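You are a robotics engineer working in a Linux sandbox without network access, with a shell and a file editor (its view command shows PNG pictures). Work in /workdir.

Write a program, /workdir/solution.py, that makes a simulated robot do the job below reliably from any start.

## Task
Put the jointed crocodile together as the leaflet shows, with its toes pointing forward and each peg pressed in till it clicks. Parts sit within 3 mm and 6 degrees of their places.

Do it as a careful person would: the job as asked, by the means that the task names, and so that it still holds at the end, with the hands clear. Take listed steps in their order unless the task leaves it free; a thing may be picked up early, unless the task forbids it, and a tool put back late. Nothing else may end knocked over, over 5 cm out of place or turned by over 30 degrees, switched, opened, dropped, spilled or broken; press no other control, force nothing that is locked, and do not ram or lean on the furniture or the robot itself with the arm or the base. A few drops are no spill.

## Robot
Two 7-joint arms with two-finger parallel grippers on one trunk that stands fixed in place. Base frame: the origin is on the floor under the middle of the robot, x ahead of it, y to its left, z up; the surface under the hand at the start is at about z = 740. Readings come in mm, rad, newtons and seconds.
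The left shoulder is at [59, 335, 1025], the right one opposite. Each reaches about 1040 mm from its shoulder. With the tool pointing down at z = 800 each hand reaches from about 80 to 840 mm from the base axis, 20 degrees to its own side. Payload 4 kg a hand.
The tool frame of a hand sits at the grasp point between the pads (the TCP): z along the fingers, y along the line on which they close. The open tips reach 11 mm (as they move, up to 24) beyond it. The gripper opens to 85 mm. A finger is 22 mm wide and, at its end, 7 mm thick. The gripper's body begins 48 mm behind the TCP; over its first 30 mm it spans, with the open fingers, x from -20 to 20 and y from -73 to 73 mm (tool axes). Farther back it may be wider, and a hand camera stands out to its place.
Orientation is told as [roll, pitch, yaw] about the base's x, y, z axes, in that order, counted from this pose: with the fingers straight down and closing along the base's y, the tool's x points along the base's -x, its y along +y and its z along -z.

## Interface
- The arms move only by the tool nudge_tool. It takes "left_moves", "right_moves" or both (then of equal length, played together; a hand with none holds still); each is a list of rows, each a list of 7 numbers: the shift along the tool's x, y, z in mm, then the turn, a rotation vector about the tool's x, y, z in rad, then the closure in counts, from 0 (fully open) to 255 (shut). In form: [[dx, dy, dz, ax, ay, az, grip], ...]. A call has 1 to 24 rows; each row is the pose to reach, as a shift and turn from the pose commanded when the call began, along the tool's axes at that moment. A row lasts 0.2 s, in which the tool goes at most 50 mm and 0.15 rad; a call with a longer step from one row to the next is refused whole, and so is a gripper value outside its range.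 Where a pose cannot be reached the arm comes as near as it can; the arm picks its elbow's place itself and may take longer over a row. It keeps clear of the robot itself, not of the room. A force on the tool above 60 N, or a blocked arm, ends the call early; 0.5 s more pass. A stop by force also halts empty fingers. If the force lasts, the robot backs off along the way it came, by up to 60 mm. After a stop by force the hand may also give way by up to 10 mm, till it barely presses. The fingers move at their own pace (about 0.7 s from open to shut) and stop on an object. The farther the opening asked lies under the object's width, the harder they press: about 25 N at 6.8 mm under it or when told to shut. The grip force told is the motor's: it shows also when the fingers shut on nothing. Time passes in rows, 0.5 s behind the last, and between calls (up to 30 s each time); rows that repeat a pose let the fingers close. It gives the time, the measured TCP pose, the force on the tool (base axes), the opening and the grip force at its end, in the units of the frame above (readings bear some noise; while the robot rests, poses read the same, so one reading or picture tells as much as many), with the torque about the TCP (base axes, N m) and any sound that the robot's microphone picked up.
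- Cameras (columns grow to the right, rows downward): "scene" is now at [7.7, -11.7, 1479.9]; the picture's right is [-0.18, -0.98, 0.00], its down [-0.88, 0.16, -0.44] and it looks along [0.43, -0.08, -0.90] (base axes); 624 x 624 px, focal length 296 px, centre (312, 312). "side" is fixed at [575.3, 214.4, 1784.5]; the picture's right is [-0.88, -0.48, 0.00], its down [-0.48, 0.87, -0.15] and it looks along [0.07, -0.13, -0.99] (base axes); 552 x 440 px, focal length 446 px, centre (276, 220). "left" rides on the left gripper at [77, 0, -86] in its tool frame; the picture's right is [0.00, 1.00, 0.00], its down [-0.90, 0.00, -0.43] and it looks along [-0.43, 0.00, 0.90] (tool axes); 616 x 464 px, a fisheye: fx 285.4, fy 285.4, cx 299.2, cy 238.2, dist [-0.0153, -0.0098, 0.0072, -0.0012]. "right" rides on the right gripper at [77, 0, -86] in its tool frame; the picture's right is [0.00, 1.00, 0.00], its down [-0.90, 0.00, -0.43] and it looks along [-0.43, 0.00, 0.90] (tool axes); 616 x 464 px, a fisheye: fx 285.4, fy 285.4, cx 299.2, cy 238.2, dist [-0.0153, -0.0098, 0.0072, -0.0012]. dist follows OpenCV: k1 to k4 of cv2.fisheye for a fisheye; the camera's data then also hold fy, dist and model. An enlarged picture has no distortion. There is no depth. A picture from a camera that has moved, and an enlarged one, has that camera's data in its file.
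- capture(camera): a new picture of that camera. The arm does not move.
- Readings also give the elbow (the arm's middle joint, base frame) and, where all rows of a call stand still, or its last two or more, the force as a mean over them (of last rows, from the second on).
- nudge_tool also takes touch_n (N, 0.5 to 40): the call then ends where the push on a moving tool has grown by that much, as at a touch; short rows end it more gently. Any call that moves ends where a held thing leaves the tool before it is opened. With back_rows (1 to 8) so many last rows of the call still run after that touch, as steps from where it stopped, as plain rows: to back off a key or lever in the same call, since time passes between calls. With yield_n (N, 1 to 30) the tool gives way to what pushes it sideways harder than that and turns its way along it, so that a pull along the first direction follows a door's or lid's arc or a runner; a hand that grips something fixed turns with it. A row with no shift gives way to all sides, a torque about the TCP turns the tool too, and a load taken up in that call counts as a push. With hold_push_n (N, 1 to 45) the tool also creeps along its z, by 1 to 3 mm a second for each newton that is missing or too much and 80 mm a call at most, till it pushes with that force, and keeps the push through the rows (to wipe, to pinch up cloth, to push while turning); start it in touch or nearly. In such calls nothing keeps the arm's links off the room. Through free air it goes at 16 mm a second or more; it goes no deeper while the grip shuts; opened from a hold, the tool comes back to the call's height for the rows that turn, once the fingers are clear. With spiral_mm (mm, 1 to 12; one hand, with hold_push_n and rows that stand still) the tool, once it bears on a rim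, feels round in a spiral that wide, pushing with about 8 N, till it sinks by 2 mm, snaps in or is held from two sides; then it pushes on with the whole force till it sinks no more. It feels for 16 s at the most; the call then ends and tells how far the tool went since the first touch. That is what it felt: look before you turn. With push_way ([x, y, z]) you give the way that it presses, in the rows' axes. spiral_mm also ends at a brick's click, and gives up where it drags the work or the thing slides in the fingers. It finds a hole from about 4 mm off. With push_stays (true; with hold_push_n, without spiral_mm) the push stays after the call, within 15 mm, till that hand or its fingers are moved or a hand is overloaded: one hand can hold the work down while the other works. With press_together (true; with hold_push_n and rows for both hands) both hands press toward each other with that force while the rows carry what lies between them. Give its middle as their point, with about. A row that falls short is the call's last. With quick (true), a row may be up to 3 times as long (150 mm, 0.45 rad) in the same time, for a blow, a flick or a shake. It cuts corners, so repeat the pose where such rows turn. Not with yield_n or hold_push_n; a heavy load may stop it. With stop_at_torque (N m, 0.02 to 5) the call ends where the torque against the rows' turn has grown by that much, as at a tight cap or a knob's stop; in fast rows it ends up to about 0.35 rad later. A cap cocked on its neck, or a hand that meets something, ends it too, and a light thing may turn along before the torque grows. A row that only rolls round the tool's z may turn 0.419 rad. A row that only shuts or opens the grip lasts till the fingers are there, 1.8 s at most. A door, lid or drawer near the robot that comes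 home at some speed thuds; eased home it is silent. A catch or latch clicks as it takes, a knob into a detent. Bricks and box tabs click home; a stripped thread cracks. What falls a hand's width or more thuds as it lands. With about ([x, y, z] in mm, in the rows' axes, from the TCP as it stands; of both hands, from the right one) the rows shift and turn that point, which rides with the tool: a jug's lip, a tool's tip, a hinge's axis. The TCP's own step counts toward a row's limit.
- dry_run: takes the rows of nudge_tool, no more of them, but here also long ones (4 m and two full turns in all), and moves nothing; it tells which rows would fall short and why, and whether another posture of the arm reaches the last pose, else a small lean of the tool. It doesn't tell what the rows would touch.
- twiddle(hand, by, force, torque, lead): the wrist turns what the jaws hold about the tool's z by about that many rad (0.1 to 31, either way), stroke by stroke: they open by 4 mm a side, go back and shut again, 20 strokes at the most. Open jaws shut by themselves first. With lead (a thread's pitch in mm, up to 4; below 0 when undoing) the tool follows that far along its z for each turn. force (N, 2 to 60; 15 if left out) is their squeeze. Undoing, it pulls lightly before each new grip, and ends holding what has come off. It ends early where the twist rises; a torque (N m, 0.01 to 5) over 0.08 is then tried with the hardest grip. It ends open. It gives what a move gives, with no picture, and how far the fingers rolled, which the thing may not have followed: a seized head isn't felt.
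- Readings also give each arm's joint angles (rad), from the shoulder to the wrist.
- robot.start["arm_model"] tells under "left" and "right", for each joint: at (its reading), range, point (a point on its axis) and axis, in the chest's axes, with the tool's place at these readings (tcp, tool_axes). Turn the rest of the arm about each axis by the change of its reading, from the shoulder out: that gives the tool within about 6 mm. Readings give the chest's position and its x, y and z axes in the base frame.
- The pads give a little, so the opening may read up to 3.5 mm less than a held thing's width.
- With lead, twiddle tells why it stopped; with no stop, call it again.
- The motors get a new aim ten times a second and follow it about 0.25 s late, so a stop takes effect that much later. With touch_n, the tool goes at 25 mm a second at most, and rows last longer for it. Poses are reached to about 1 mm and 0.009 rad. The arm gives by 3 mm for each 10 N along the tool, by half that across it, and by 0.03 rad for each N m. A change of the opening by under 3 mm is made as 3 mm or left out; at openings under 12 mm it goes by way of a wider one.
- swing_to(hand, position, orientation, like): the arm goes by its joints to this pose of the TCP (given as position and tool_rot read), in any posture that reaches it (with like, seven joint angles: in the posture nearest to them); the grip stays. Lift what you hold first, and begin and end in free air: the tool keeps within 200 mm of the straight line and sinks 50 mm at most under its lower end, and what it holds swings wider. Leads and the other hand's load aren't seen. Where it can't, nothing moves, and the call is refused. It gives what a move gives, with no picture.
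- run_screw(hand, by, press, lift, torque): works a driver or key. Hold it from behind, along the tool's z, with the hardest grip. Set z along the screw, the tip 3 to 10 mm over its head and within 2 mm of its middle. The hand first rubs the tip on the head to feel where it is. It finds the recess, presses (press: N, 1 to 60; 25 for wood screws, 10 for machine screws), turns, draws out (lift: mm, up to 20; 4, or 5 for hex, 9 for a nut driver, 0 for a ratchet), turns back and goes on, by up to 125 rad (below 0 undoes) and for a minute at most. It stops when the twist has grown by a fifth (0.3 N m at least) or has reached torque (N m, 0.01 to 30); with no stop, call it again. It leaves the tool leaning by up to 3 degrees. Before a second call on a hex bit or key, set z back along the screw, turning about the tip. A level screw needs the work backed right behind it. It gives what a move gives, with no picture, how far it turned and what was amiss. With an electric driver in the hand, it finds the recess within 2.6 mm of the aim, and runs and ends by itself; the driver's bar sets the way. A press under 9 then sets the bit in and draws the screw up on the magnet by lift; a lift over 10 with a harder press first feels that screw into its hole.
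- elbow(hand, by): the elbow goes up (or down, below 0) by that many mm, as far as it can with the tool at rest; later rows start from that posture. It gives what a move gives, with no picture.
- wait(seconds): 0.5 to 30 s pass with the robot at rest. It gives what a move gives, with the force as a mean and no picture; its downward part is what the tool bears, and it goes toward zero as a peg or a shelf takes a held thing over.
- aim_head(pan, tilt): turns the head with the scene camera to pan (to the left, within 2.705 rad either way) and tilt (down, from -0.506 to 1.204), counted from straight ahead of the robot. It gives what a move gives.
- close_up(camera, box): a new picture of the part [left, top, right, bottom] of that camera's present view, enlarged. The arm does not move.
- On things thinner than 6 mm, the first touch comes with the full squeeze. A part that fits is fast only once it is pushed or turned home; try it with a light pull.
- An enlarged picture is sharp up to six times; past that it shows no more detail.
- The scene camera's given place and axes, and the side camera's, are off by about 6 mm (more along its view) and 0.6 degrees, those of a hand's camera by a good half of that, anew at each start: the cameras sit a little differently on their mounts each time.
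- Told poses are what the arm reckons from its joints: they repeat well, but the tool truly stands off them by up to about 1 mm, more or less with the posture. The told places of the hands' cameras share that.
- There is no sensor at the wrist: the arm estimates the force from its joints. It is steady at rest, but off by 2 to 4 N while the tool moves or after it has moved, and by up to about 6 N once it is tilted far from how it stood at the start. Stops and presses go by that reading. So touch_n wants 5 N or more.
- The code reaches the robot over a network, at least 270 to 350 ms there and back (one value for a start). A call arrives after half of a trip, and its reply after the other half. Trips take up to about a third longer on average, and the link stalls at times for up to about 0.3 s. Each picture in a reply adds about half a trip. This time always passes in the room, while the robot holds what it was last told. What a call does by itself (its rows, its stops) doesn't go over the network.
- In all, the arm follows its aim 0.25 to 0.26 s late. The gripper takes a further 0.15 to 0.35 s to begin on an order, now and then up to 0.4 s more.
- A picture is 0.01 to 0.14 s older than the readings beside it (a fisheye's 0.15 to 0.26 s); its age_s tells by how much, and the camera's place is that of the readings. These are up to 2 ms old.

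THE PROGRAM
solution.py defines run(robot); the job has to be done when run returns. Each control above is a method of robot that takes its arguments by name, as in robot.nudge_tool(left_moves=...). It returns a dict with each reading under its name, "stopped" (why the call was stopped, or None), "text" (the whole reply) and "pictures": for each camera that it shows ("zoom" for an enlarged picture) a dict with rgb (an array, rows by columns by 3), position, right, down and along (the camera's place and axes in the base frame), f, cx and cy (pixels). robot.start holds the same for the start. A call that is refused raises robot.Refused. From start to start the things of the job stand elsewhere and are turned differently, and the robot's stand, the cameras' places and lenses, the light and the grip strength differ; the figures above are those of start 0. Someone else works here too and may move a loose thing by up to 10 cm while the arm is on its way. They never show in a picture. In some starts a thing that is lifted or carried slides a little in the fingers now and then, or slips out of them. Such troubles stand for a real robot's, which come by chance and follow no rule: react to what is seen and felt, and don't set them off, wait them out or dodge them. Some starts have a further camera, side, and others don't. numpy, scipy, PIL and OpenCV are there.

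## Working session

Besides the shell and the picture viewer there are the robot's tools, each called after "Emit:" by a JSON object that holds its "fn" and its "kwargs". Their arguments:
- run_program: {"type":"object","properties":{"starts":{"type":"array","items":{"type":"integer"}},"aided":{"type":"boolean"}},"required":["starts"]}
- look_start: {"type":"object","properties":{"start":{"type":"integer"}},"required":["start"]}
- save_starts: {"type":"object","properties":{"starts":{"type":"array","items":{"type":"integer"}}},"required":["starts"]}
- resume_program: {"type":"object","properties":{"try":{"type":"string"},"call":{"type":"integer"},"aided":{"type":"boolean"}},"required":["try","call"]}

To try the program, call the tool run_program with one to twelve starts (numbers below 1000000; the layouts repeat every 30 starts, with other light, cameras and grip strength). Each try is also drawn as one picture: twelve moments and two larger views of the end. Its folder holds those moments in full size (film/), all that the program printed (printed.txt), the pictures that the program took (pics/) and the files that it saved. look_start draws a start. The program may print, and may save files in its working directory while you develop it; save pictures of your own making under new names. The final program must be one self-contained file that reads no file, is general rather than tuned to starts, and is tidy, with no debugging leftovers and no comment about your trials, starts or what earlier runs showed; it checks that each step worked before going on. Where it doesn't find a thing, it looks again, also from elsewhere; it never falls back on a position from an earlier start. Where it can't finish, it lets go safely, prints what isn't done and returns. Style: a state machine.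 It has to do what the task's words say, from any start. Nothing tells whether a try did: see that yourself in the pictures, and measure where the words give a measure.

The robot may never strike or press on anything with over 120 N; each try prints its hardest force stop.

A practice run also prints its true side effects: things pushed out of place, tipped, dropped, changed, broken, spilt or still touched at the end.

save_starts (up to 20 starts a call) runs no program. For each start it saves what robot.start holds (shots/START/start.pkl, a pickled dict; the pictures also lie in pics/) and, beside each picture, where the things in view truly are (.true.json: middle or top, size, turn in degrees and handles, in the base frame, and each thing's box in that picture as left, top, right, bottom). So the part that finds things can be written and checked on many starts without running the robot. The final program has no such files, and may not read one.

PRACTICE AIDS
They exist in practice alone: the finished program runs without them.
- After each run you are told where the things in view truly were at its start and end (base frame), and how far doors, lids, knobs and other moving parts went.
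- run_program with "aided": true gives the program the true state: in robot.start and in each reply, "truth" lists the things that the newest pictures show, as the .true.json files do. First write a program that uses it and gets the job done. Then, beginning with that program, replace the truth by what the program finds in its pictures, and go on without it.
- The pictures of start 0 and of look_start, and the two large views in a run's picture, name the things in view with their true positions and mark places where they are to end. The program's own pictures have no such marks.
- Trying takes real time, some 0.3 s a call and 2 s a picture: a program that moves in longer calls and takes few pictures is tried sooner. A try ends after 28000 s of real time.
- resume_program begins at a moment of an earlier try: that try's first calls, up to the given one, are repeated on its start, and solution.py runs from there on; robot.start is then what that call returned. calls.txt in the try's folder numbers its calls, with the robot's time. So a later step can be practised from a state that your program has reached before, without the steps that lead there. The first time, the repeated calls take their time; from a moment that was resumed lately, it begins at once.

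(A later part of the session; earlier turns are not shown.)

View /workdir/view/a.png

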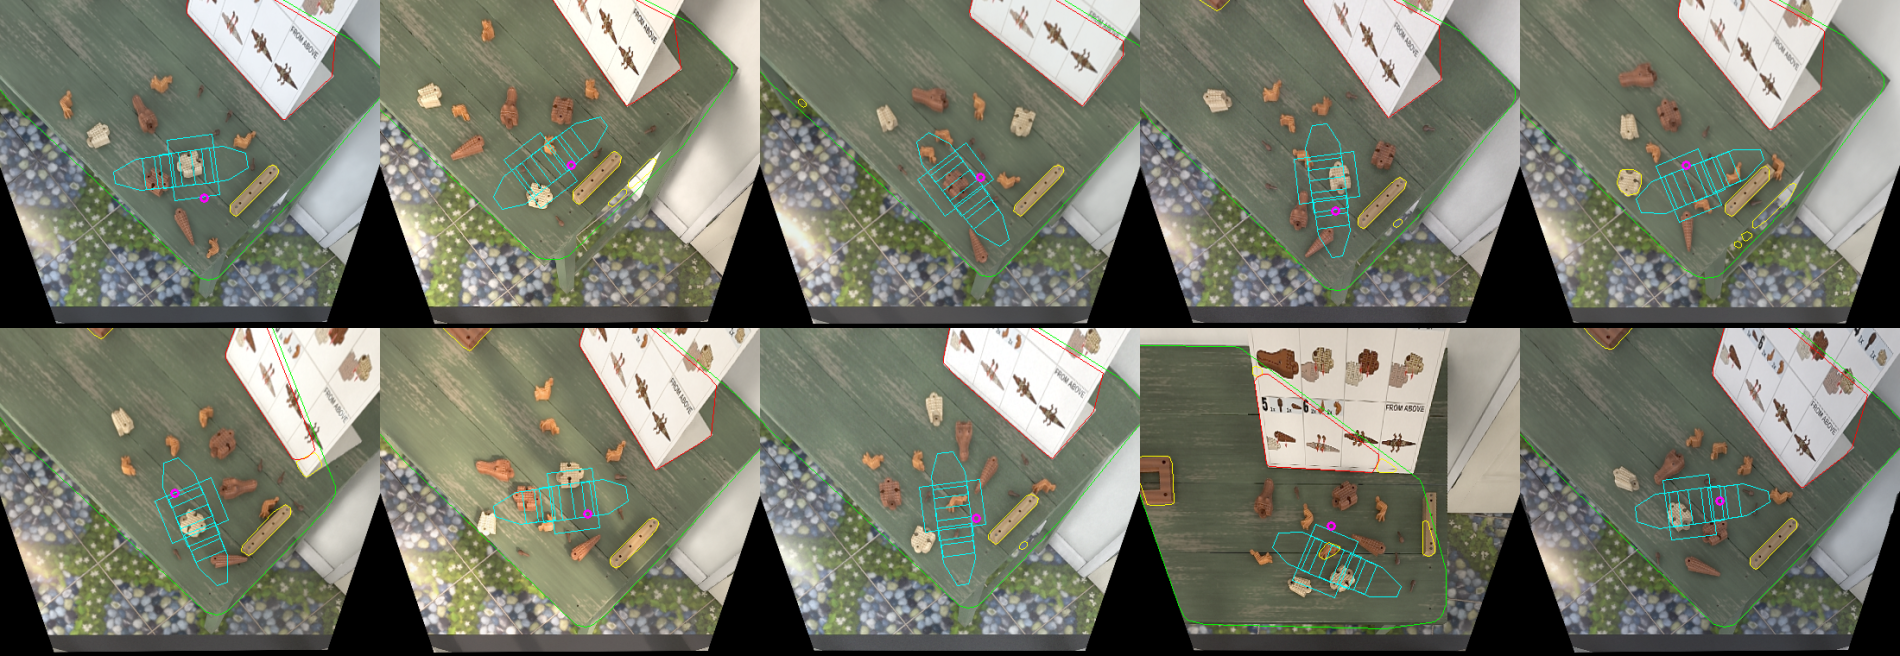

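```bash
cd /workdir; ls; wc -l src/* tools/*
```

```text
__pycache__
data
pics
runs
shots
solution.py
src
start0
tools
view
    98 src/10_geometry.py
   229 src/20_shapes.py
   230 src/30_fit.py
   147 src/40_search.py
   297 src/50_arm.py
   222 src/60_bench.py
   216 src/70_plan.py
   348 src/80_crew.py
   293 src/90_job.py
    37 tools/ba.py
    34 tools/ba2.py
    57 tools/base.py
     5 tools/build.sh
    23 tools/dev.py
    34 tools/exp1.py
    12 tools/exp2.py
    11 tools/exp3.py
   117 tools/exp4.py
    26 tools/exp5.py
    80 tools/fitmodel.py
    24 tools/fitpeg.py
    26 tools/hull.py
    10 tools/lay.py
     3 tools/lg.sh
    46 tools/lib.py
    90 tools/log.py
    28 tools/model0.py
    10 tools/orb.py
    15 tools/sheet.py
    16 tools/t1.py
    33 tools/t10.py
    13 tools/t11.py
    12 tools/t12.py
     9 tools/t13.py
    15 tools/t14.py
    13 tools/t15.py
    24 tools/t16.py
    16 tools/t17.py
    31 tools/t2.py
    15 tools/t3.py
     9 tools/t4.py
     3 tools/t5.py
     9 tools/t6.py
    20 tools/t7.py
    14 tools/t8.py
    23 tools/t9.py
    16 tools/t9b.py
  3059 total
```

```bash
cd /workdir; cat src/10_geometry.py src/20_shapes.py
```

```text
"""Puts the jointed crocodile together: head, chest, hip, upper tail and tail tip, each
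pinned with a peg, and then the four legs.

The parts are found with the head's camera and measured with the hands' cameras, by
fitting their known shapes to the pictures. The steps are the states of Job, at the end.
"""

from collections import Counter
from contextlib import suppress
from enum import Enum
from functools import cache, cached_property, lru_cache
from itertools import product

import cv2
import numpy as np
from scipy.optimize import least_squares
from scipy.sparse.csgraph import dijkstra
from scipy.spatial import ConvexHull
from scipy.spatial.transform import Rotation

# ---------------------------------------------------------------------------
# Poses: 4 x 4 matrices, lengths in mm
# ---------------------------------------------------------------------------

UP = np.array([0.0, 0.0, 1.0])
LEVEL = np.array([1.0, 1.0, 0.0])
TABLE_TOP = 740.0


def pose(position=(0, 0, 0), turn=(0, 0, 0)):
    """The pose with this position and rotation (a matrix or a rotation vector)."""
    turn = np.asarray(turn, float)
    result = np.eye(4)
    result[:3, :3] = turn if turn.ndim == 2 else Rotation.from_rotvec(turn).as_matrix()
    result[:3, 3] = position
    return result


def flat(x, y, z, yaw):
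    return pose((x, y, z), (0, 0, yaw))


def raised(frame, height):
    return pose(UP * height) @ frame


def at_height(frame, height):
    return raised(frame, height - frame[2, 3])


def inverse(frame):
    back = frame[:3, :3].T
    return pose(-back @ frame[:3, 3], back)


def apply(frame, points):
    return np.asarray(points, float) @ frame[:3, :3].T + frame[:3, 3]


def turn_of(frame):
    return Rotation.from_matrix(frame[:3, :3]).as_rotvec()


def yaw_of(frame):
    return np.arctan2(frame[1, 0], frame[0, 0])


def wrap(angle):
    return (angle + np.pi) % (2 * np.pi) - np.pi


def length(vector):
    return np.linalg.norm(vector, axis=-1)


def unit(vector):
    return vector / np.maximum(length(vector), 1e-9)[..., None]


def shortfall(distances, wanted):
    return np.maximum(wanted - distances, 0)


def angle_between(first, second):
    return length(turn_of(inverse(first) @ second))


def near(frame, place, distance, degrees):
    return length((frame - place)[:3, 3]) < distance and angle_between(frame, place) < np.radians(degrees)


def crossing(starts, points):
    """The point nearest to the lines from these starts through these points."""
    ways = unit(np.subtract(points, starts))
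    across = np.eye(3) - ways[:, :, None] * ways[:, None, :]
    return np.linalg.lstsq(np.vstack(across), np.einsum("nij,nj->ni", across, starts).ravel(), rcond=None)[0]


# ---------------------------------------------------------------------------
# The parts' shapes. Each is a union of convex solids. A part's x runs toward
# the tail and its z up; its origin lies on the table under its front hole (the
# head's only hole, a leg's knob). A peg lies with its x toward its head, and
# its origin is on the table under the place where its head and shaft meet.
# ---------------------------------------------------------------------------


def circle(x, y, z, radius, count):
    angles = np.arange(count) * 2 * np.pi / count
    return np.c_[x + radius * np.cos(angles), y + radius * np.sin(angles), np.full(count, z)]


def posts(bottom, *rows):
    """The corners of a solid spanned by upright posts (x, y, top[, radius])."""
    tops = np.vstack([circle(*row, 32) if len(row) == 4 else [row] for row in rows])
    return np.vstack([tops, tops * [1, 1, 0] + [0, 0, bottom]])


def mirrored(corners):
    return corners * [1, -1, 1]


def whole(corners):
    return np.vstack([corners, mirrored(corners)])


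def turned(*profile):
    """The corners of a solid of revolution with this profile of (z, radius)."""
    return np.vstack([circle(0, 0, z, radius, 32) for z, radius in profile])


def block(xs, ys, zs):
    return np.array([(x, y, z) for x in xs for y in ys for z in zs], float)


class Shape:
    """Convex solids, and the rims of the holes in them as (x, y, z, radius)."""

    def __init__(self, wood, solids, holes=()):
        self.wood = wood
        self.solids = solids
        self.holes = holes
        self.faces = [np.unique(ConvexHull(solid).equations.round(5), axis=0) for solid in solids]
        self.corners = np.vstack(solids)
        self.middle = (self.corners.min(0) + self.corners.max(0)) / 2
        self.radius = length(self.corners - self.middle).max()

    @cached_property
    def skin(self):
        """Points strewn over the solids' edges and faces."""
        lines = [np.linspace(solid[first], solid[second], int(length(solid[first] - solid[second]) / 4) + 2)
                 for solid in self.solids for first, second, _ in ConvexHull(solid).simplices]
        points = np.vstack(self.solids + lines)
        return points[np.unique(points.round(), axis=0, return_index=True)[1]]

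    def distance(self, points):
        """About how far each point is from the shape; below zero inside it."""
        return np.min([(points @ faces[:, :3].T + faces[:, 3]).max(-1) for faces in self.faces], 0)

    def depth(self, eye, rays):
        """How far along each ray the shape begins; infinite where the ray misses it."""
        nearest = np.full(len(rays), np.inf)
        close = length(np.cross(rays, self.middle - eye)) < self.radius
        if close.any():
            for faces in self.faces:
                slope = rays[close] @ faces[:, :3].T
                reach = -(faces[:, :3] @ eye + faces[:, 3]) / np.where(slope == 0, 1e-12, slope)
                enter = np.where(slope < 0, reach, -np.inf).max(1)
                leave = np.where(slope < 0, np.inf, reach).min(1)
                hit = (enter < leave) & (leave > 0)
                nearest[close] = np.minimum(nearest[close], np.where(hit, enter, np.inf))
        return nearest


class Thing:
    """A shape at a pose."""

    def __init__(self, kind, frame, shape=None):
        self.kind = kind
        self.frame = frame
        self.shape = shape or SHAPES[kind]

    @property
    def middle(self):
        return apply(self.frame, self.shape.middle)

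    @property
    def skin(self):
        return apply(self.frame, self.shape.skin)

    @property
    def tilt(self):
        """The angle by which it is off its usual way of lying."""
        return np.arcsin(min(abs(self.frame[2, 0]), 1)) if self.kind == "peg" else np.arccos(np.clip(self.frame[2, 2], -1, 1))

    @property
    def upright(self):
        """Whether it lies on the table in its usual way."""
        return self.tilt < 0.12 and abs(self.middle[2] - self.shape.middle[2] - TABLE_TOP) < 3

    def at(self, frame):
        return Thing(self.kind, frame, self.shape)

    def moved(self, step):
        """Shifted by the first three of these numbers and turned about its middle by the others."""
        return self.at(pose(self.middle + step[:3], step[3:]) @ pose(-self.middle) @ self.frame)

    def depth(self, eye, rays):
        return self.shape.depth(apply(inverse(self.frame), eye), rays @ self.frame[:3, :3])

    def distance(self, points):
        return self.shape.distance(apply(inverse(self.frame), points))


def lying(kind, spot, yaw):
    """A part that lies upright on the table with its middle over this spot."""
    return Thing(kind, flat(*spot[:2], TABLE_TOP, yaw) @ pose(-SHAPES[kind].middle * LEVEL))


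def settled(part):
    return lying(part.kind, part.middle, yaw_of(part.frame)) if part.upright else part


def clearance(points, things, enough):
    """The least distance from these points to these things, where it is less than enough."""
    least = enough
    for thing in things:
        near = points[length(points - thing.middle) < thing.shape.radius + enough]
        if len(near):
            least = min(least, thing.distance(near).min())
    return least


def body(wood, pitch, socket, middle, flank):
    """A body piece: its upper lug, its middle, its two flanks, and its lower lug if it has one."""
    solids = [whole(posts(10.2, (0, 0, 22.5, 11), (0, 0, 23.5, 8), (12, 11, 22.5))),
              whole(posts(0, *middle)), posts(0, *flank), mirrored(posts(0, *flank))]
    holes = [(0, 0, 23.4, 3.3)]
    if pitch:
        solids.append(posts(0, (pitch, 0, 10, 11)))
        holes.append((pitch, 0, 10, 3.3))
    if socket:
        holes += [(socket, side * SOCKET_Y, 22.9, 5.5) for side in (1, -1)]
    return Shape(wood, solids, holes)


def head():
    cheek = posts(0, (-14, 23, 19.8), (-2.1, 22.1, 19.7), (-1.3, 11.5, 23.2), (-14, 11.5, 23.5), (-1.8, 17, 22.7))
    sections = [
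        [(-96.2, 0.6, 14.8), (-94.1, 7.3, 14.6), (-88.9, 11.4, 13.6), (-83, 12.5, 13.1), (-66, 11.3, 12.9),
         (-90, 5, 18), (-66, 7, 18)],
        [(-66, 11.3, 12.9), (-58, 12.1, 13.4), (-66, 7, 18), (-58, 7.5, 18)],
        [(-58, 12.1, 13.4), (-48, 14.8, 15), (-58, 7.5, 18), (-48, 10, 20)],
        [(-48, 14.8, 15), (-32.3, 21.2, 17.9), (-26.1, 22.9, 19.6), (-11.5, 22.9, 19.1), (-34, 13, 26),
         (-11.5, 16, 23.6)]]
    solids = [whole(posts(0, *rows)) for rows in sections]
    return Shape("red", solids + [cheek, mirrored(cheek), posts(0, (0, 0, 10, 11))], [(0, 0, 10, 3.3)])


def leg(side):
    elbow = [(9.4, 28.8, 16, 7), (9, 28.5, 18.5, 4.8), (-0.1, 26.7, 16.2)]
    solids = [
        posts(10.6, (0, 0, 20.4, 5)),
        posts(10.6, (-2.6, 0, 20.4), (2.6, 0, 20.4), (-2.6, 11, 20.3), (2.6, 11, 20.3)),
        posts(0, (-6.4, 9.7, 18.1), (-7.1, 13, 18), (-6.5, 15.9, 18), (6.6, 9.8, 18.5), (0, 13.1, 19.8, 4.5), *elbow),
        posts(0, (-9.4, 36.9, 15.2), (-0.3, 47.4, 13.4), (-4.5, 41.5, 16.9, 4), *elbow),
        posts(0, (-17.5, 40.1, 14.5, 2.9), (-5, 40.4, 15.8, 3), (-17.2, 40, 16.4, 1.3)),
        posts(0, (-13.9, 49.7, 11.1, 2.9), (-5, 41.5, 15.3, 3), (-13.8, 49.6, 14.2, 1.3)),
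        posts(0, (-5.1, 54.7, 8.9, 2.8), (-3.1, 42, 14, 2.9), (-5.1, 54.5, 12.1, 1.3))]
    return Shape("orange", [solid * [1, side, 1] for solid in solids])


PITCH = {"head": 0, "chest": 56, "hip": 56, "upper tail": 50}
SOCKET_X = {"chest": 30, "hip": 26}
SOCKET_Y = 19
LUG_TOP = 23.4
PEG_SHAFT, PEG_HEAD, PEG_RADIUS = 21.5, 13.4, 6.5
PEG_AXIS = pose((0, 0, PEG_RADIUS), (0, np.pi / 2, 0))

SHAPES = {
    "head": head(),
    "chest": body("tan", PITCH["chest"], SOCKET_X["chest"],
                  [(11.4, 26.2, 20.7), (14.4, 27.9, 19.5), (44.5, 27.9, 19.5), (11.5, 18, 23.5), (44.5, 18, 23.5)],
                  [(1.3, 11.3, 23.4), (2.1, 21.7, 20.6), (14.2, 27.9, 19.2), (53.5, 27.9, 19.7), (54.7, 11.5, 23),
                   (54, 20, 23.3), (1.9, 18, 22.9)]),
    "hip": body("red", PITCH["hip"], SOCKET_X["hip"],
                [(11.5, 27.9, 19.6), (42, 27.9, 19), (44.5, 27, 20.6), (11.5, 18, 23.5), (44.5, 18, 23.5)],
                [(1.4, 11.3, 22.8), (2.6, 27.9, 19.5), (42.1, 27.9, 19), (53.6, 24.5, 20.2), (54.7, 11.5, 23.1),
                 (54.1, 19, 23), (2, 20, 23.1)]),
    "upper tail": body("tan", PITCH["upper tail"], None,
                       [(11.5, 21.9, 18.7), (38.5, 18.5, 18.3), (11.5, 16, 22.9), (38.5, 13, 23.1)],
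                       [(1.4, 11.3, 23.4), (2.1, 23.3, 19.1), (48.3, 17.2, 17.7), (48.7, 11.6, 22.8), (1.7, 17, 22.8)]),
    "tail tip": body("red", None, None,
                     [(11.5, 15.5, 19.6), (50.1, 10.2, 15.1), (93, 3.1, 10.3), (11.5, 8, 23.5), (35, 8, 21.2),
                      (60, 5, 17.5), (92.9, 1, 14.3)],
                     [(1.3, 11.4, 22.7), (1.8, 16.8, 18.8), (20.1, 14.3, 16.8), (20, 9, 21)]),
    "right leg": leg(1),
    "left leg": leg(-1),
    "peg": Shape("dark", [apply(PEG_AXIS, turned((0, PEG_RADIUS), (9.2, PEG_RADIUS), (12, 4.6), (PEG_HEAD, 1.3))),
                          apply(PEG_AXIS, turned((0, 3), (-19, 3), (-PEG_SHAFT, 1.65)))]),
}


def tip_reach(gap):
    """How far the fingertips reach beyond the TCP at this opening."""
    return np.sqrt(57.15 ** 2 - (gap / 2 - 5.5) ** 2) - 32.8


def slab(x, ys, zs):
    return block((-x, x), ys, zs)


@cache
def gripper(gap):
    """The fingers and the gripper's body in the tool's axes, a little oversize."""
    tip, inner = tip_reach(gap), gap / 2
    pad = slab(11.5, (inner, inner + 8), (tip + 0.5, tip - 38))
    knuckle = np.vstack([slab(8, (inner + 7,), (tip - 8,)), slab(14, (inner + 1, inner + 18), (tip - 38,)),
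                         slab(14, (inner + 1, inner + 33), (tip - 55,))])
    links = np.vstack([slab(20, (inner + 2, inner + 35), (tip - 42,)), slab(20, (0, 70), (-70,))])
    solids = [pad, knuckle, links]
    return Shape("plastic", solids + [mirrored(solid) for solid in solids] + [slab(24, (-45, 45), (-46, -80))])


WRIST = Shape("plastic", [slab(40, (-45, 45), (-80, -115)), block((-62, 75), (-48, 48), (-115, -300)),
                          block((30, 100), (-20, 20), (-72, -115))])
```

```bash
cd /workdir; cat src/30_fit.py src/40_search.py
```

```text
# ---------------------------------------------------------------------------
# Measuring a known thing: its outline is laid on the edges in a picture
# ---------------------------------------------------------------------------


class View:
    """An enlarged (pinhole) picture and the pose of its camera."""

    def __init__(self, picture, frame, blockers=()):
        self.image = picture["rgb"].astype(np.float32)
        self.frame = frame
        self.eye = frame[:3, 3]
        self.focal = picture["f"]
        self.centre = np.array([picture["cx"], picture["cy"]]) - 0.5
        self.size = np.array(self.image.shape[1::-1])
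        self.blockers = list(blockers)

    def project(self, points):
        local = (points - self.eye) @ self.frame[:3, :3]
        return self.centre + self.focal * local[..., :2] / np.maximum(local[..., 2:], 1)

    def rays(self, pixels):
        local = (pixels - self.centre) / self.focal
        return unit(np.concatenate([local, np.ones_like(local[..., :1])], -1)) @ self.frame[:3, :3].T

    def meets(self, pixel, height):
        """Where a pixel's ray comes down to this height."""
        ray = self.rays(pixel)
        return self.eye + ray * (height - self.eye[2]) / min(ray[2], -0.05)

    def holds(self, pixels, margin=0):
        return ((pixels >= margin) & (pixels <= self.size - 1 - margin)).all(-1)

    def sample(self, pixels):
        return cv2.remap(self.image, pixels.astype(np.float32), None, cv2.INTER_LINEAR,
                         borderMode=cv2.BORDER_REPLICATE)

    def scale(self, point):
        """Pixels per mm at a point."""
        return self.focal / max((point - self.eye) @ self.frame[:3, 2], 1)

    def mask(self, things):
        result = np.zeros(self.image.shape[:2], np.uint8)
        for thing in things:
            fill(result, [self.project(apply(thing.frame, solid)) for solid in thing.shape.solids])
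        return result > 0


def fill(image, clouds):
    """Paints the convex hull of each cloud of pixels."""
    for cloud in clouds:
        hull = cv2.convexHull(np.clip(cloud * 16, -1e6, 1e6).round().astype(np.int32))
        cv2.fillConvexPoly(image, hull, 1, shift=4)


def rim(view, thing, solid, spacing):
    """Points along a solid's silhouette, with their outward normals in the picture."""
    pixels = view.project(apply(thing.frame, solid))
    first = cv2.convexHull(pixels.astype(np.float32), returnPoints=False)[:, 0]
    second = np.roll(first, -1)
    steps = pixels[second] - pixels[first]
    ends = np.cumsum(length(steps))
    marks = np.arange(spacing / 2, ends[-1], spacing)
    edge = np.searchsorted(ends, marks)
    share = ((ends[edge] - marks) / length(steps)[edge])[:, None]
    points = solid[first[edge]] * share + solid[second[edge]] * (1 - share)
    return points, unit(steps[edge])[:, ::-1] * [1, -1]


def nearest(view, things, pixels):
    """For each pixel, the depth and index of the first of these things on its ray."""
    rays = view.rays(pixels)
    depths = np.array([thing.depth(view.eye, rays) for thing in things] + [np.full(len(rays), 1e6)])
    return depths.min(0), depths.argmin(0)


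BARE, HOLE = -1, -2


def outline(view, thing, others):
    """The visible outline: its points on the thing, their normals in the picture,
    and what lies beyond each (an index into others, BARE or HOLE)."""
    scale = view.scale(thing.middle)
    spacing = max(3.0, scale * min(1.2, thing.shape.radius / 25))
    rims = [rim(view, thing, solid, spacing) for solid in thing.shape.solids]
    points, normals = (np.vstack(column) for column in zip(*rims))
    pixels = view.project(apply(thing.frame, points))
    keep = view.holds(pixels, 4)
    for gap in (0.1, 1.0):
        keep[keep] = np.isinf(thing.depth(view.eye, view.rays(pixels[keep] + normals[keep] * gap * scale)))
    points, normals, pixels = points[keep], normals[keep], pixels[keep]
    distance = length(apply(thing.frame, points) - view.eye)
    inner, _ = nearest(view, others, pixels - normals * scale)
    outer, beyond = nearest(view, others, pixels + normals * scale)
    _, hider = nearest(view, view.blockers, pixels + normals * scale)
    alike = np.array([other.shape.wood == thing.shape.wood for other in others] + [False])
    keep = (inner > distance - 1) & (outer > distance - 1) & ~alike[beyond] & (hider == len(view.blockers))
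    found = [(points[keep], normals[keep], np.where(beyond == len(others), BARE, beyond)[keep])]
    for x, y, z, radius in thing.shape.holes:
        ring = circle(x, y, z, radius, 20)
        spots = apply(thing.frame, ring)
        pixels = view.project(spots)
        along = unit(np.roll(pixels, -1, 0) - np.roll(pixels, 1, 0))
        inward = along[:, ::-1] * [1, -1]
        inward *= np.sign(((pixels.mean(0) - pixels) * inward).sum(1))[:, None]
        front, _ = nearest(view, [thing] + others + view.blockers, pixels)
        keep = view.holds(pixels, 4) & (front > length(spots - view.eye) - 3)
        found.append((ring[keep], inward[keep], np.full(keep.sum(), HOLE)))
    return tuple(np.concatenate(column) for column in zip(*found))


def median_colour(pixels):
    pixels = pixels.reshape(-1, 3)
    return np.median(pixels, 0) if len(pixels) else np.zeros(3)


def contrast(inside, outside):
    """Colour weights that tell two colours apart whatever their shading; the step comes to 1."""
    spread = 64 * np.eye(3) + 0.03 * (np.outer(inside, inside) + np.outer(outside, outside))
    weights = np.linalg.solve(spread, inside - outside)
    return weights / max(weights @ (inside - outside), 0.3)


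class Edges:
    """Where a thing's outline is seen: for each of its points, a plane through the camera."""

    def __init__(self, view, thing, others, reach):
        points, normals, beyond = outline(view, thing, others)
        self.view = view
        self.tolerance = max(reach / 4, 0.5 / view.scale(thing.middle))
        self.expected = len(points)
        self.points, self.planes = points, np.zeros((0, 3))
        if not len(points):
            return
        scale = view.scale(thing.middle)
        pixels = view.project(apply(thing.frame, points))
        span = int(np.ceil(reach * scale)) + 1
        offsets = np.arange(-span - 4, span + 5)
        along = normals[:, ::-1] * [1, -1]
        lines = pixels[:, None] + normals[:, None] * offsets[:, None]
        profiles = np.mean([view.sample(lines + along[:, None] * side) for side in (-2, -1, 0, 1, 2)], 0)
        inside = median_colour(view.image[view.mask([thing]) & ~view.mask(view.blockers)])
        signal = np.zeros(profiles.shape[:2], np.float32)
        for kind in np.unique(beyond):
            rows = beyond == kind
            if kind == HOLE:
                weights = inside / (0.7 * inside @ inside + 1)
            else:
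                weights = contrast(inside, median_colour(profiles[rows, -3:]))
            signal[rows] = profiles[rows] @ weights
        drop = cv2.filter2D(signal, -1, np.array([[0.1, 0.3, 0.35, 0, -0.35, -0.3, -0.1]], np.float32))
        drop, offsets = drop[:, 3:-3], offsets[3:-3]
        peak = (drop[:, 1:-1] >= drop[:, :-2]) & (drop[:, 1:-1] > drop[:, 2:])
        merit = peak * drop[:, 1:-1] / (1 + 0.7 * (offsets[1:-1] / span) ** 2)
        rows, best = np.arange(len(drop)), merit.argmax(1) + 1
        before, top, after = (drop[rows, best + step] for step in (-1, 0, 1))
        shift = offsets[best] + 0.5 * (before - after) / np.minimum(before - 2 * top + after, -1e-6)
        seen = merit.max(1) > 0.1
        spots = (pixels + normals * shift[:, None])[seen]
        self.points = points[seen]
        planes = unit(np.cross(view.rays(spots + along[seen]), view.rays(spots)))
        self.planes = planes @ view.frame[:3, :3]

    def misses(self, frame, camera=None):
        """How far (mm) each point lies off its plane, with the thing at this pose."""
        camera = self.view.frame if camera is None else camera
        return (apply(inverse(camera) @ frame, self.points) * self.planes).sum(1)

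    def strain(self, frame):
        """The misses, weighted so that stray edges count for little."""
        misses = self.misses(frame) / self.tolerance
        return np.sign(misses) * np.sqrt(np.log1p(misses ** 2) * 40 / max(len(misses), 40))

    def support(self, frame):
        """The share of the expected outline that is seen in its place."""
        return (np.abs(self.misses(frame)) < 2.5 * self.tolerance).sum() / max(self.expected, 20)


# How far a thing may well be from its given pose, as a step of Thing.moved.
ON_TABLE = np.array([10, 10, 0.1, 0.001, 0.001, 0.3])
LOOSE_FIT = np.array([3, 3, 5, 0.02, 0.02, 0.1])
ANY_WAY = np.array([10, 10, 10, 0.4, 0.4, 0.4])
IN_HAND = np.array([1.5, 1.5, 0.3, 0.003, 0.003, 0.05])
PEG_IN_HAND = np.array([1.5, 1.5, 1.5, 0.015, 0.015, 0.015])


def refine(views, thing, others, slack, reaches=(4, 2, 0.8)):
    """The support for the pose that fits these views best, and the thing at that pose."""
    def strain(trial):
        frame = thing.moved(trial * slack).frame
        return np.concatenate([seen.strain(frame) for seen in edges] + [trial])

    step, found = np.zeros(6), thing
    for reach in reaches:
        edges = [Edges(view, found, others, reach) for view in views]
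        step = least_squares(strain, step, max_nfev=15).x
        found = thing.moved(step * slack)
    return np.mean([seen.support(found.frame) for seen in edges]), found


def hand_eye(sightings, thing):
    """From pairs of a view and the thing as fitted to it: the correction of the camera's
    pose that makes them agree, and how far (mm) they then still disagree."""
    slack = np.r_[4, 4, 4, 0.01, 0.01, 0.01, ON_TABLE]
    edges = [Edges(view, found, [], 0.8) for view, found in sightings]
    sound = [np.abs(seen.misses(found.frame)) < 0.5 for seen, (_, found) in zip(edges, sightings)]

    def misses(trial):
        step = trial * slack
        fix, frame = pose(step[:3], step[3:6]), thing.moved(step[6:]).frame
        return np.concatenate([seen.misses(frame, seen.view.frame @ fix)[keep] for seen, keep in zip(edges, sound)])

    best = least_squares(lambda trial: np.r_[misses(trial), trial], np.zeros(12)).x
    return pose(*(best * slack)[:6].reshape(2, 3)), np.sqrt(np.mean(misses(best) ** 2))


def true_camera(camera, believed, true):
    """The pose from which the true points look as the believed ones do from this camera."""
    slack = np.r_[8, 8, 8, 0.012, 0.012, 0.012]
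    rays = unit(apply(inverse(camera), believed))

    def candidate(trial):
        return camera @ pose(*(trial * slack).reshape(2, 3))

    def misses(trial):
        return np.r_[np.cross(rays, apply(inverse(candidate(trial)), true)).ravel(), trial]

    return candidate(least_squares(misses, np.zeros(6), loss="soft_l1", f_scale=2).x)


# ---------------------------------------------------------------------------
# Finding things by their colour and silhouette
# ---------------------------------------------------------------------------

# Mean and spread of each surface's tint (see tints), and how its three numbers go together.
SURFACES = {
    "table": ((0.0, 0.0, 0.0), (0.03, 0.03, 0.35), (0.0, 0.2, 0.0)),
    "worn": ((0.08, -0.02, 0.2), (0.035, 0.03, 0.3), (-0.2, 0.2, 0.0)),
    "other": ((0.13, -0.23, 0.4), (0.045, 0.07, 0.9), (0.3, 0.0, 0.0)),
    "tan": ((0.22, 0.02, 0.6), (0.055, 0.075, 0.42), (0.8, -0.4, -0.4)),
    "dark": ((0.37, -0.03, -0.35), (0.075, 0.07, 0.35), (0.6, 0.0, 0.0)),
    "red": ((0.57, 0.08, -0.08), (0.065, 0.07, 0.35), (0.75, 0.0, 0.0)),
    "orange": ((0.57, 0.31, 0.22), (0.09, 0.08, 0.35), (0.5, -0.3, 0.0)),
}


def tints(view):
    """For each pixel: redness, yellowness and brightness, as log ratios to the green table top."""
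    red, green, blue = np.log(cv2.GaussianBlur(view.image, (0, 0), 1.2) + 8).transpose(2, 0, 1)
    tint = np.dstack([red - green, green - blue, green])
    greenness = green - (red + blue) / 2
    painted = (greenness > 0.085) & (greenness < 0.26) & (green < 5.3) & ~view.mask(view.blockers)
    return tint - median_colour(tint[painted][::5])


@lru_cache(maxsize=4)
def surfaces(view):
    """For each kind of surface, a map of the chance that a pixel shows it."""
    tint, odds = tints(view), {}
    for name, (mean, spread, (first, second, third)) in SURFACES.items():
        together = np.array([[1, first, second], [first, 1, third], [second, third, 1]])
        root = np.linalg.cholesky(together * np.outer(spread, spread))
        distance = np.square((tint - np.float32(mean)) @ np.linalg.inv(root).T.astype(np.float32)).sum(2)
        odds[name] = (1 + distance / 8) ** -5.5 / np.float32(np.prod(np.diag(root)))
    odds["table"] += odds.pop("worn")
    odds["other"] += 4
    glaring, yellow = view.image[..., 0] > 240, tint[..., 1] > 0.08
    odds["tan"][glaring & ~yellow & (tint[..., 0] < 0.25)] += 1e4
    odds["orange"][glaring & yellow] += 1e4
    total = sum(odds.values())
    return {name: value / total for name, value in odds.items()}


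def blobs(view, kinds, known):
    """The spots where the view shows about as much of these kinds' wood as one of them has."""
    wood, radius = SHAPES[kinds[0]].wood, max(SHAPES[kind].radius for kind in kinds)
    shown = np.uint8((surfaces(view)[wood] > 0.5) & ~view.mask(view.blockers + known))
    _, _, boxes, centres = cv2.connectedComponentsWithStats(cv2.morphologyEx(shown, cv2.MORPH_OPEN, np.ones((3, 3))))
    spots = [view.meets(centre, TABLE_TOP + 10) for centre in centres[1:]]
    return [spot for spot, area in zip(spots, boxes[1:, -1]) if 0.2 < area / (view.scale(spot) * radius) ** 2 < 6]


class Patch:
    """The wood of these kinds round a spot in a view, at one pixel to the mm."""

    def __init__(self, view, kinds, known, spot, reach):
        self.view, self.spot, self.centre, self.zoom = view, spot, view.project(spot), 1 / view.scale(spot)
        self.small = int(1.2 * max(SHAPES[kind].radius for kind in kinds) + 5)
        self.large = self.small + reach
        shares, hidden = surfaces(view), view.mask(view.blockers + known)
        own = shares[SHAPES[kinds[0]].wood]
        warp = np.c_[self.zoom * np.eye(2), self.large - self.zoom * self.centre]
        self.own, self.unfit = (cv2.warpAffine(np.where(hidden, 0.4, share).astype(np.float32), warp,
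                                               (2 * self.large + 1,) * 2, borderValue=0.4)
                                for share in (own, own + 0.5 * shares["other"]))

    def stencil(self, thing, radius):
        """Weights that take the mean over the thing's silhouette, and over a band round it."""
        inside = np.zeros((2 * radius + 1,) * 2, np.uint8)
        fill(inside, [(self.view.project(apply(thing.frame, solid)) - self.centre) * self.zoom + radius
                      for solid in thing.shape.solids])
        return (np.float32(mask / max(mask.sum(), 1)) for mask in (inside, cv2.dilate(inside, np.ones((7, 7))) - inside))

    def likeness(self, thing):
        inside, band = self.stencil(thing, self.large)
        return (self.own * inside).sum() - (self.unfit * band).sum()

    def match(self, thing):
        """The best likeness as a thing at the spot slides sideways, and the thing there."""
        inside, band = self.stencil(thing, self.small)
        likeness = cv2.matchTemplate(self.own, inside, cv2.TM_CCORR) - cv2.matchTemplate(self.unfit, band, cv2.TM_CCORR)
        _, best, _, corner = cv2.minMaxLoc(likeness)
        pixel = self.centre + (np.array(corner) + self.small - self.large) / self.zoom
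        return best, thing.at(pose(self.view.meets(pixel, self.spot[2]) - self.spot) @ thing.frame)


def score_of(entry):
    return entry[0]


def shortlist(guesses, count):
    """Of these pairs of a likeness and a thing, the best things that differ clearly."""
    chosen = []
    for likeness, guess in sorted(guesses, key=score_of, reverse=True):
        if likeness < 0.25 or len(chosen) == count:
            break
        if not any(old.kind == guess.kind and angle_between(old.frame, guess.frame) < 0.7 for old in chosen):
            chosen.append(guess)
    return chosen


def seek(view, thing, reach, turns=(0, 0.2, -0.2, 0.4, -0.4)):
    """The best likeness of a thing that may have slid this far and turned a little, and the thing there."""
    patch = Patch(view, [thing.kind], [], thing.middle, reach)
    return max((patch.match(thing.moved(np.r_[np.zeros(5), turn])) for turn in turns), key=score_of)


def recognize(view, kinds, known, spot):
    """The score of the upright part that explains a blob best, and that part."""
    patch = Patch(view, kinds, known, spot, 30)
    guesses = [patch.match(lying(kind, spot, yaw)) for kind in kinds for yaw in np.arange(30) * np.pi / 15]
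    fits = [refine([view], guess, [], ON_TABLE, (4, 2, 1)) for guess in shortlist(guesses, 3)]
    return max([((patch.likeness(found) + support) / 2, found) for support, found in fits] + [(0, None)], key=score_of)


@cache
def attitudes(kind):
    """Poses of a part about its middle, spread over all the ways that it may lie."""
    angles = [(roll, pitch, yaw) for pitch in np.linspace(-np.pi / 2, np.pi / 2, 9)
              for roll in np.linspace(0, 2 * np.pi, 1 if kind == "peg" else max(2 * round(8 * np.cos(pitch)), 1), False)
              for yaw in np.arange(24) * np.pi / 12]
    return [pose(turn=turn) @ pose(-SHAPES[kind].middle) for turn in Rotation.from_euler("xyz", angles).as_matrix()]


def study(views, kinds, others, spot):
    """Like recognize, but from several views, for a part that may lie any way up and on top of others."""
    known = [other for other in others if other.shape.wood == SHAPES[kinds[0]].wood]
    eyes = np.array([view.eye for view in views])
    centres = [min(blobs(view, kinds, known), key=lambda blob: length(blob - spot), default=spot) for view in views]
    middle = crossing(eyes, centres)
    if length(middle - spot) < 45 and middle[2] > TABLE_TOP:
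        spot = middle
    patches = [Patch(view, kinds, known, spot, 18) for view in views]
    things = [Thing(kind, pose(spot) @ attitude) for kind in kinds for attitude in attitudes(kind)]
    guesses = []
    for thing in sorted(things, key=lambda thing: -patches[0].match(thing)[0])[:200]:
        likenesses, places = zip(*(patch.match(thing) for patch in patches))
        thing.frame = pose(crossing(eyes, [place.middle for place in places]) - spot) @ thing.frame
        guesses.append((np.mean(likenesses), thing))
    scored = [(0, None)]
    for guess in shortlist(guesses, 8):
        support, found = refine(views, guess, others, ANY_WAY, (6, 4, 2, 1))
        if -15 < found.skin[:, 2].min() - TABLE_TOP < 36:
            scored.append(((np.mean([patch.likeness(found) for patch in patches]) + support) / 2, settled(found)))
    return max(scored, key=score_of)
```

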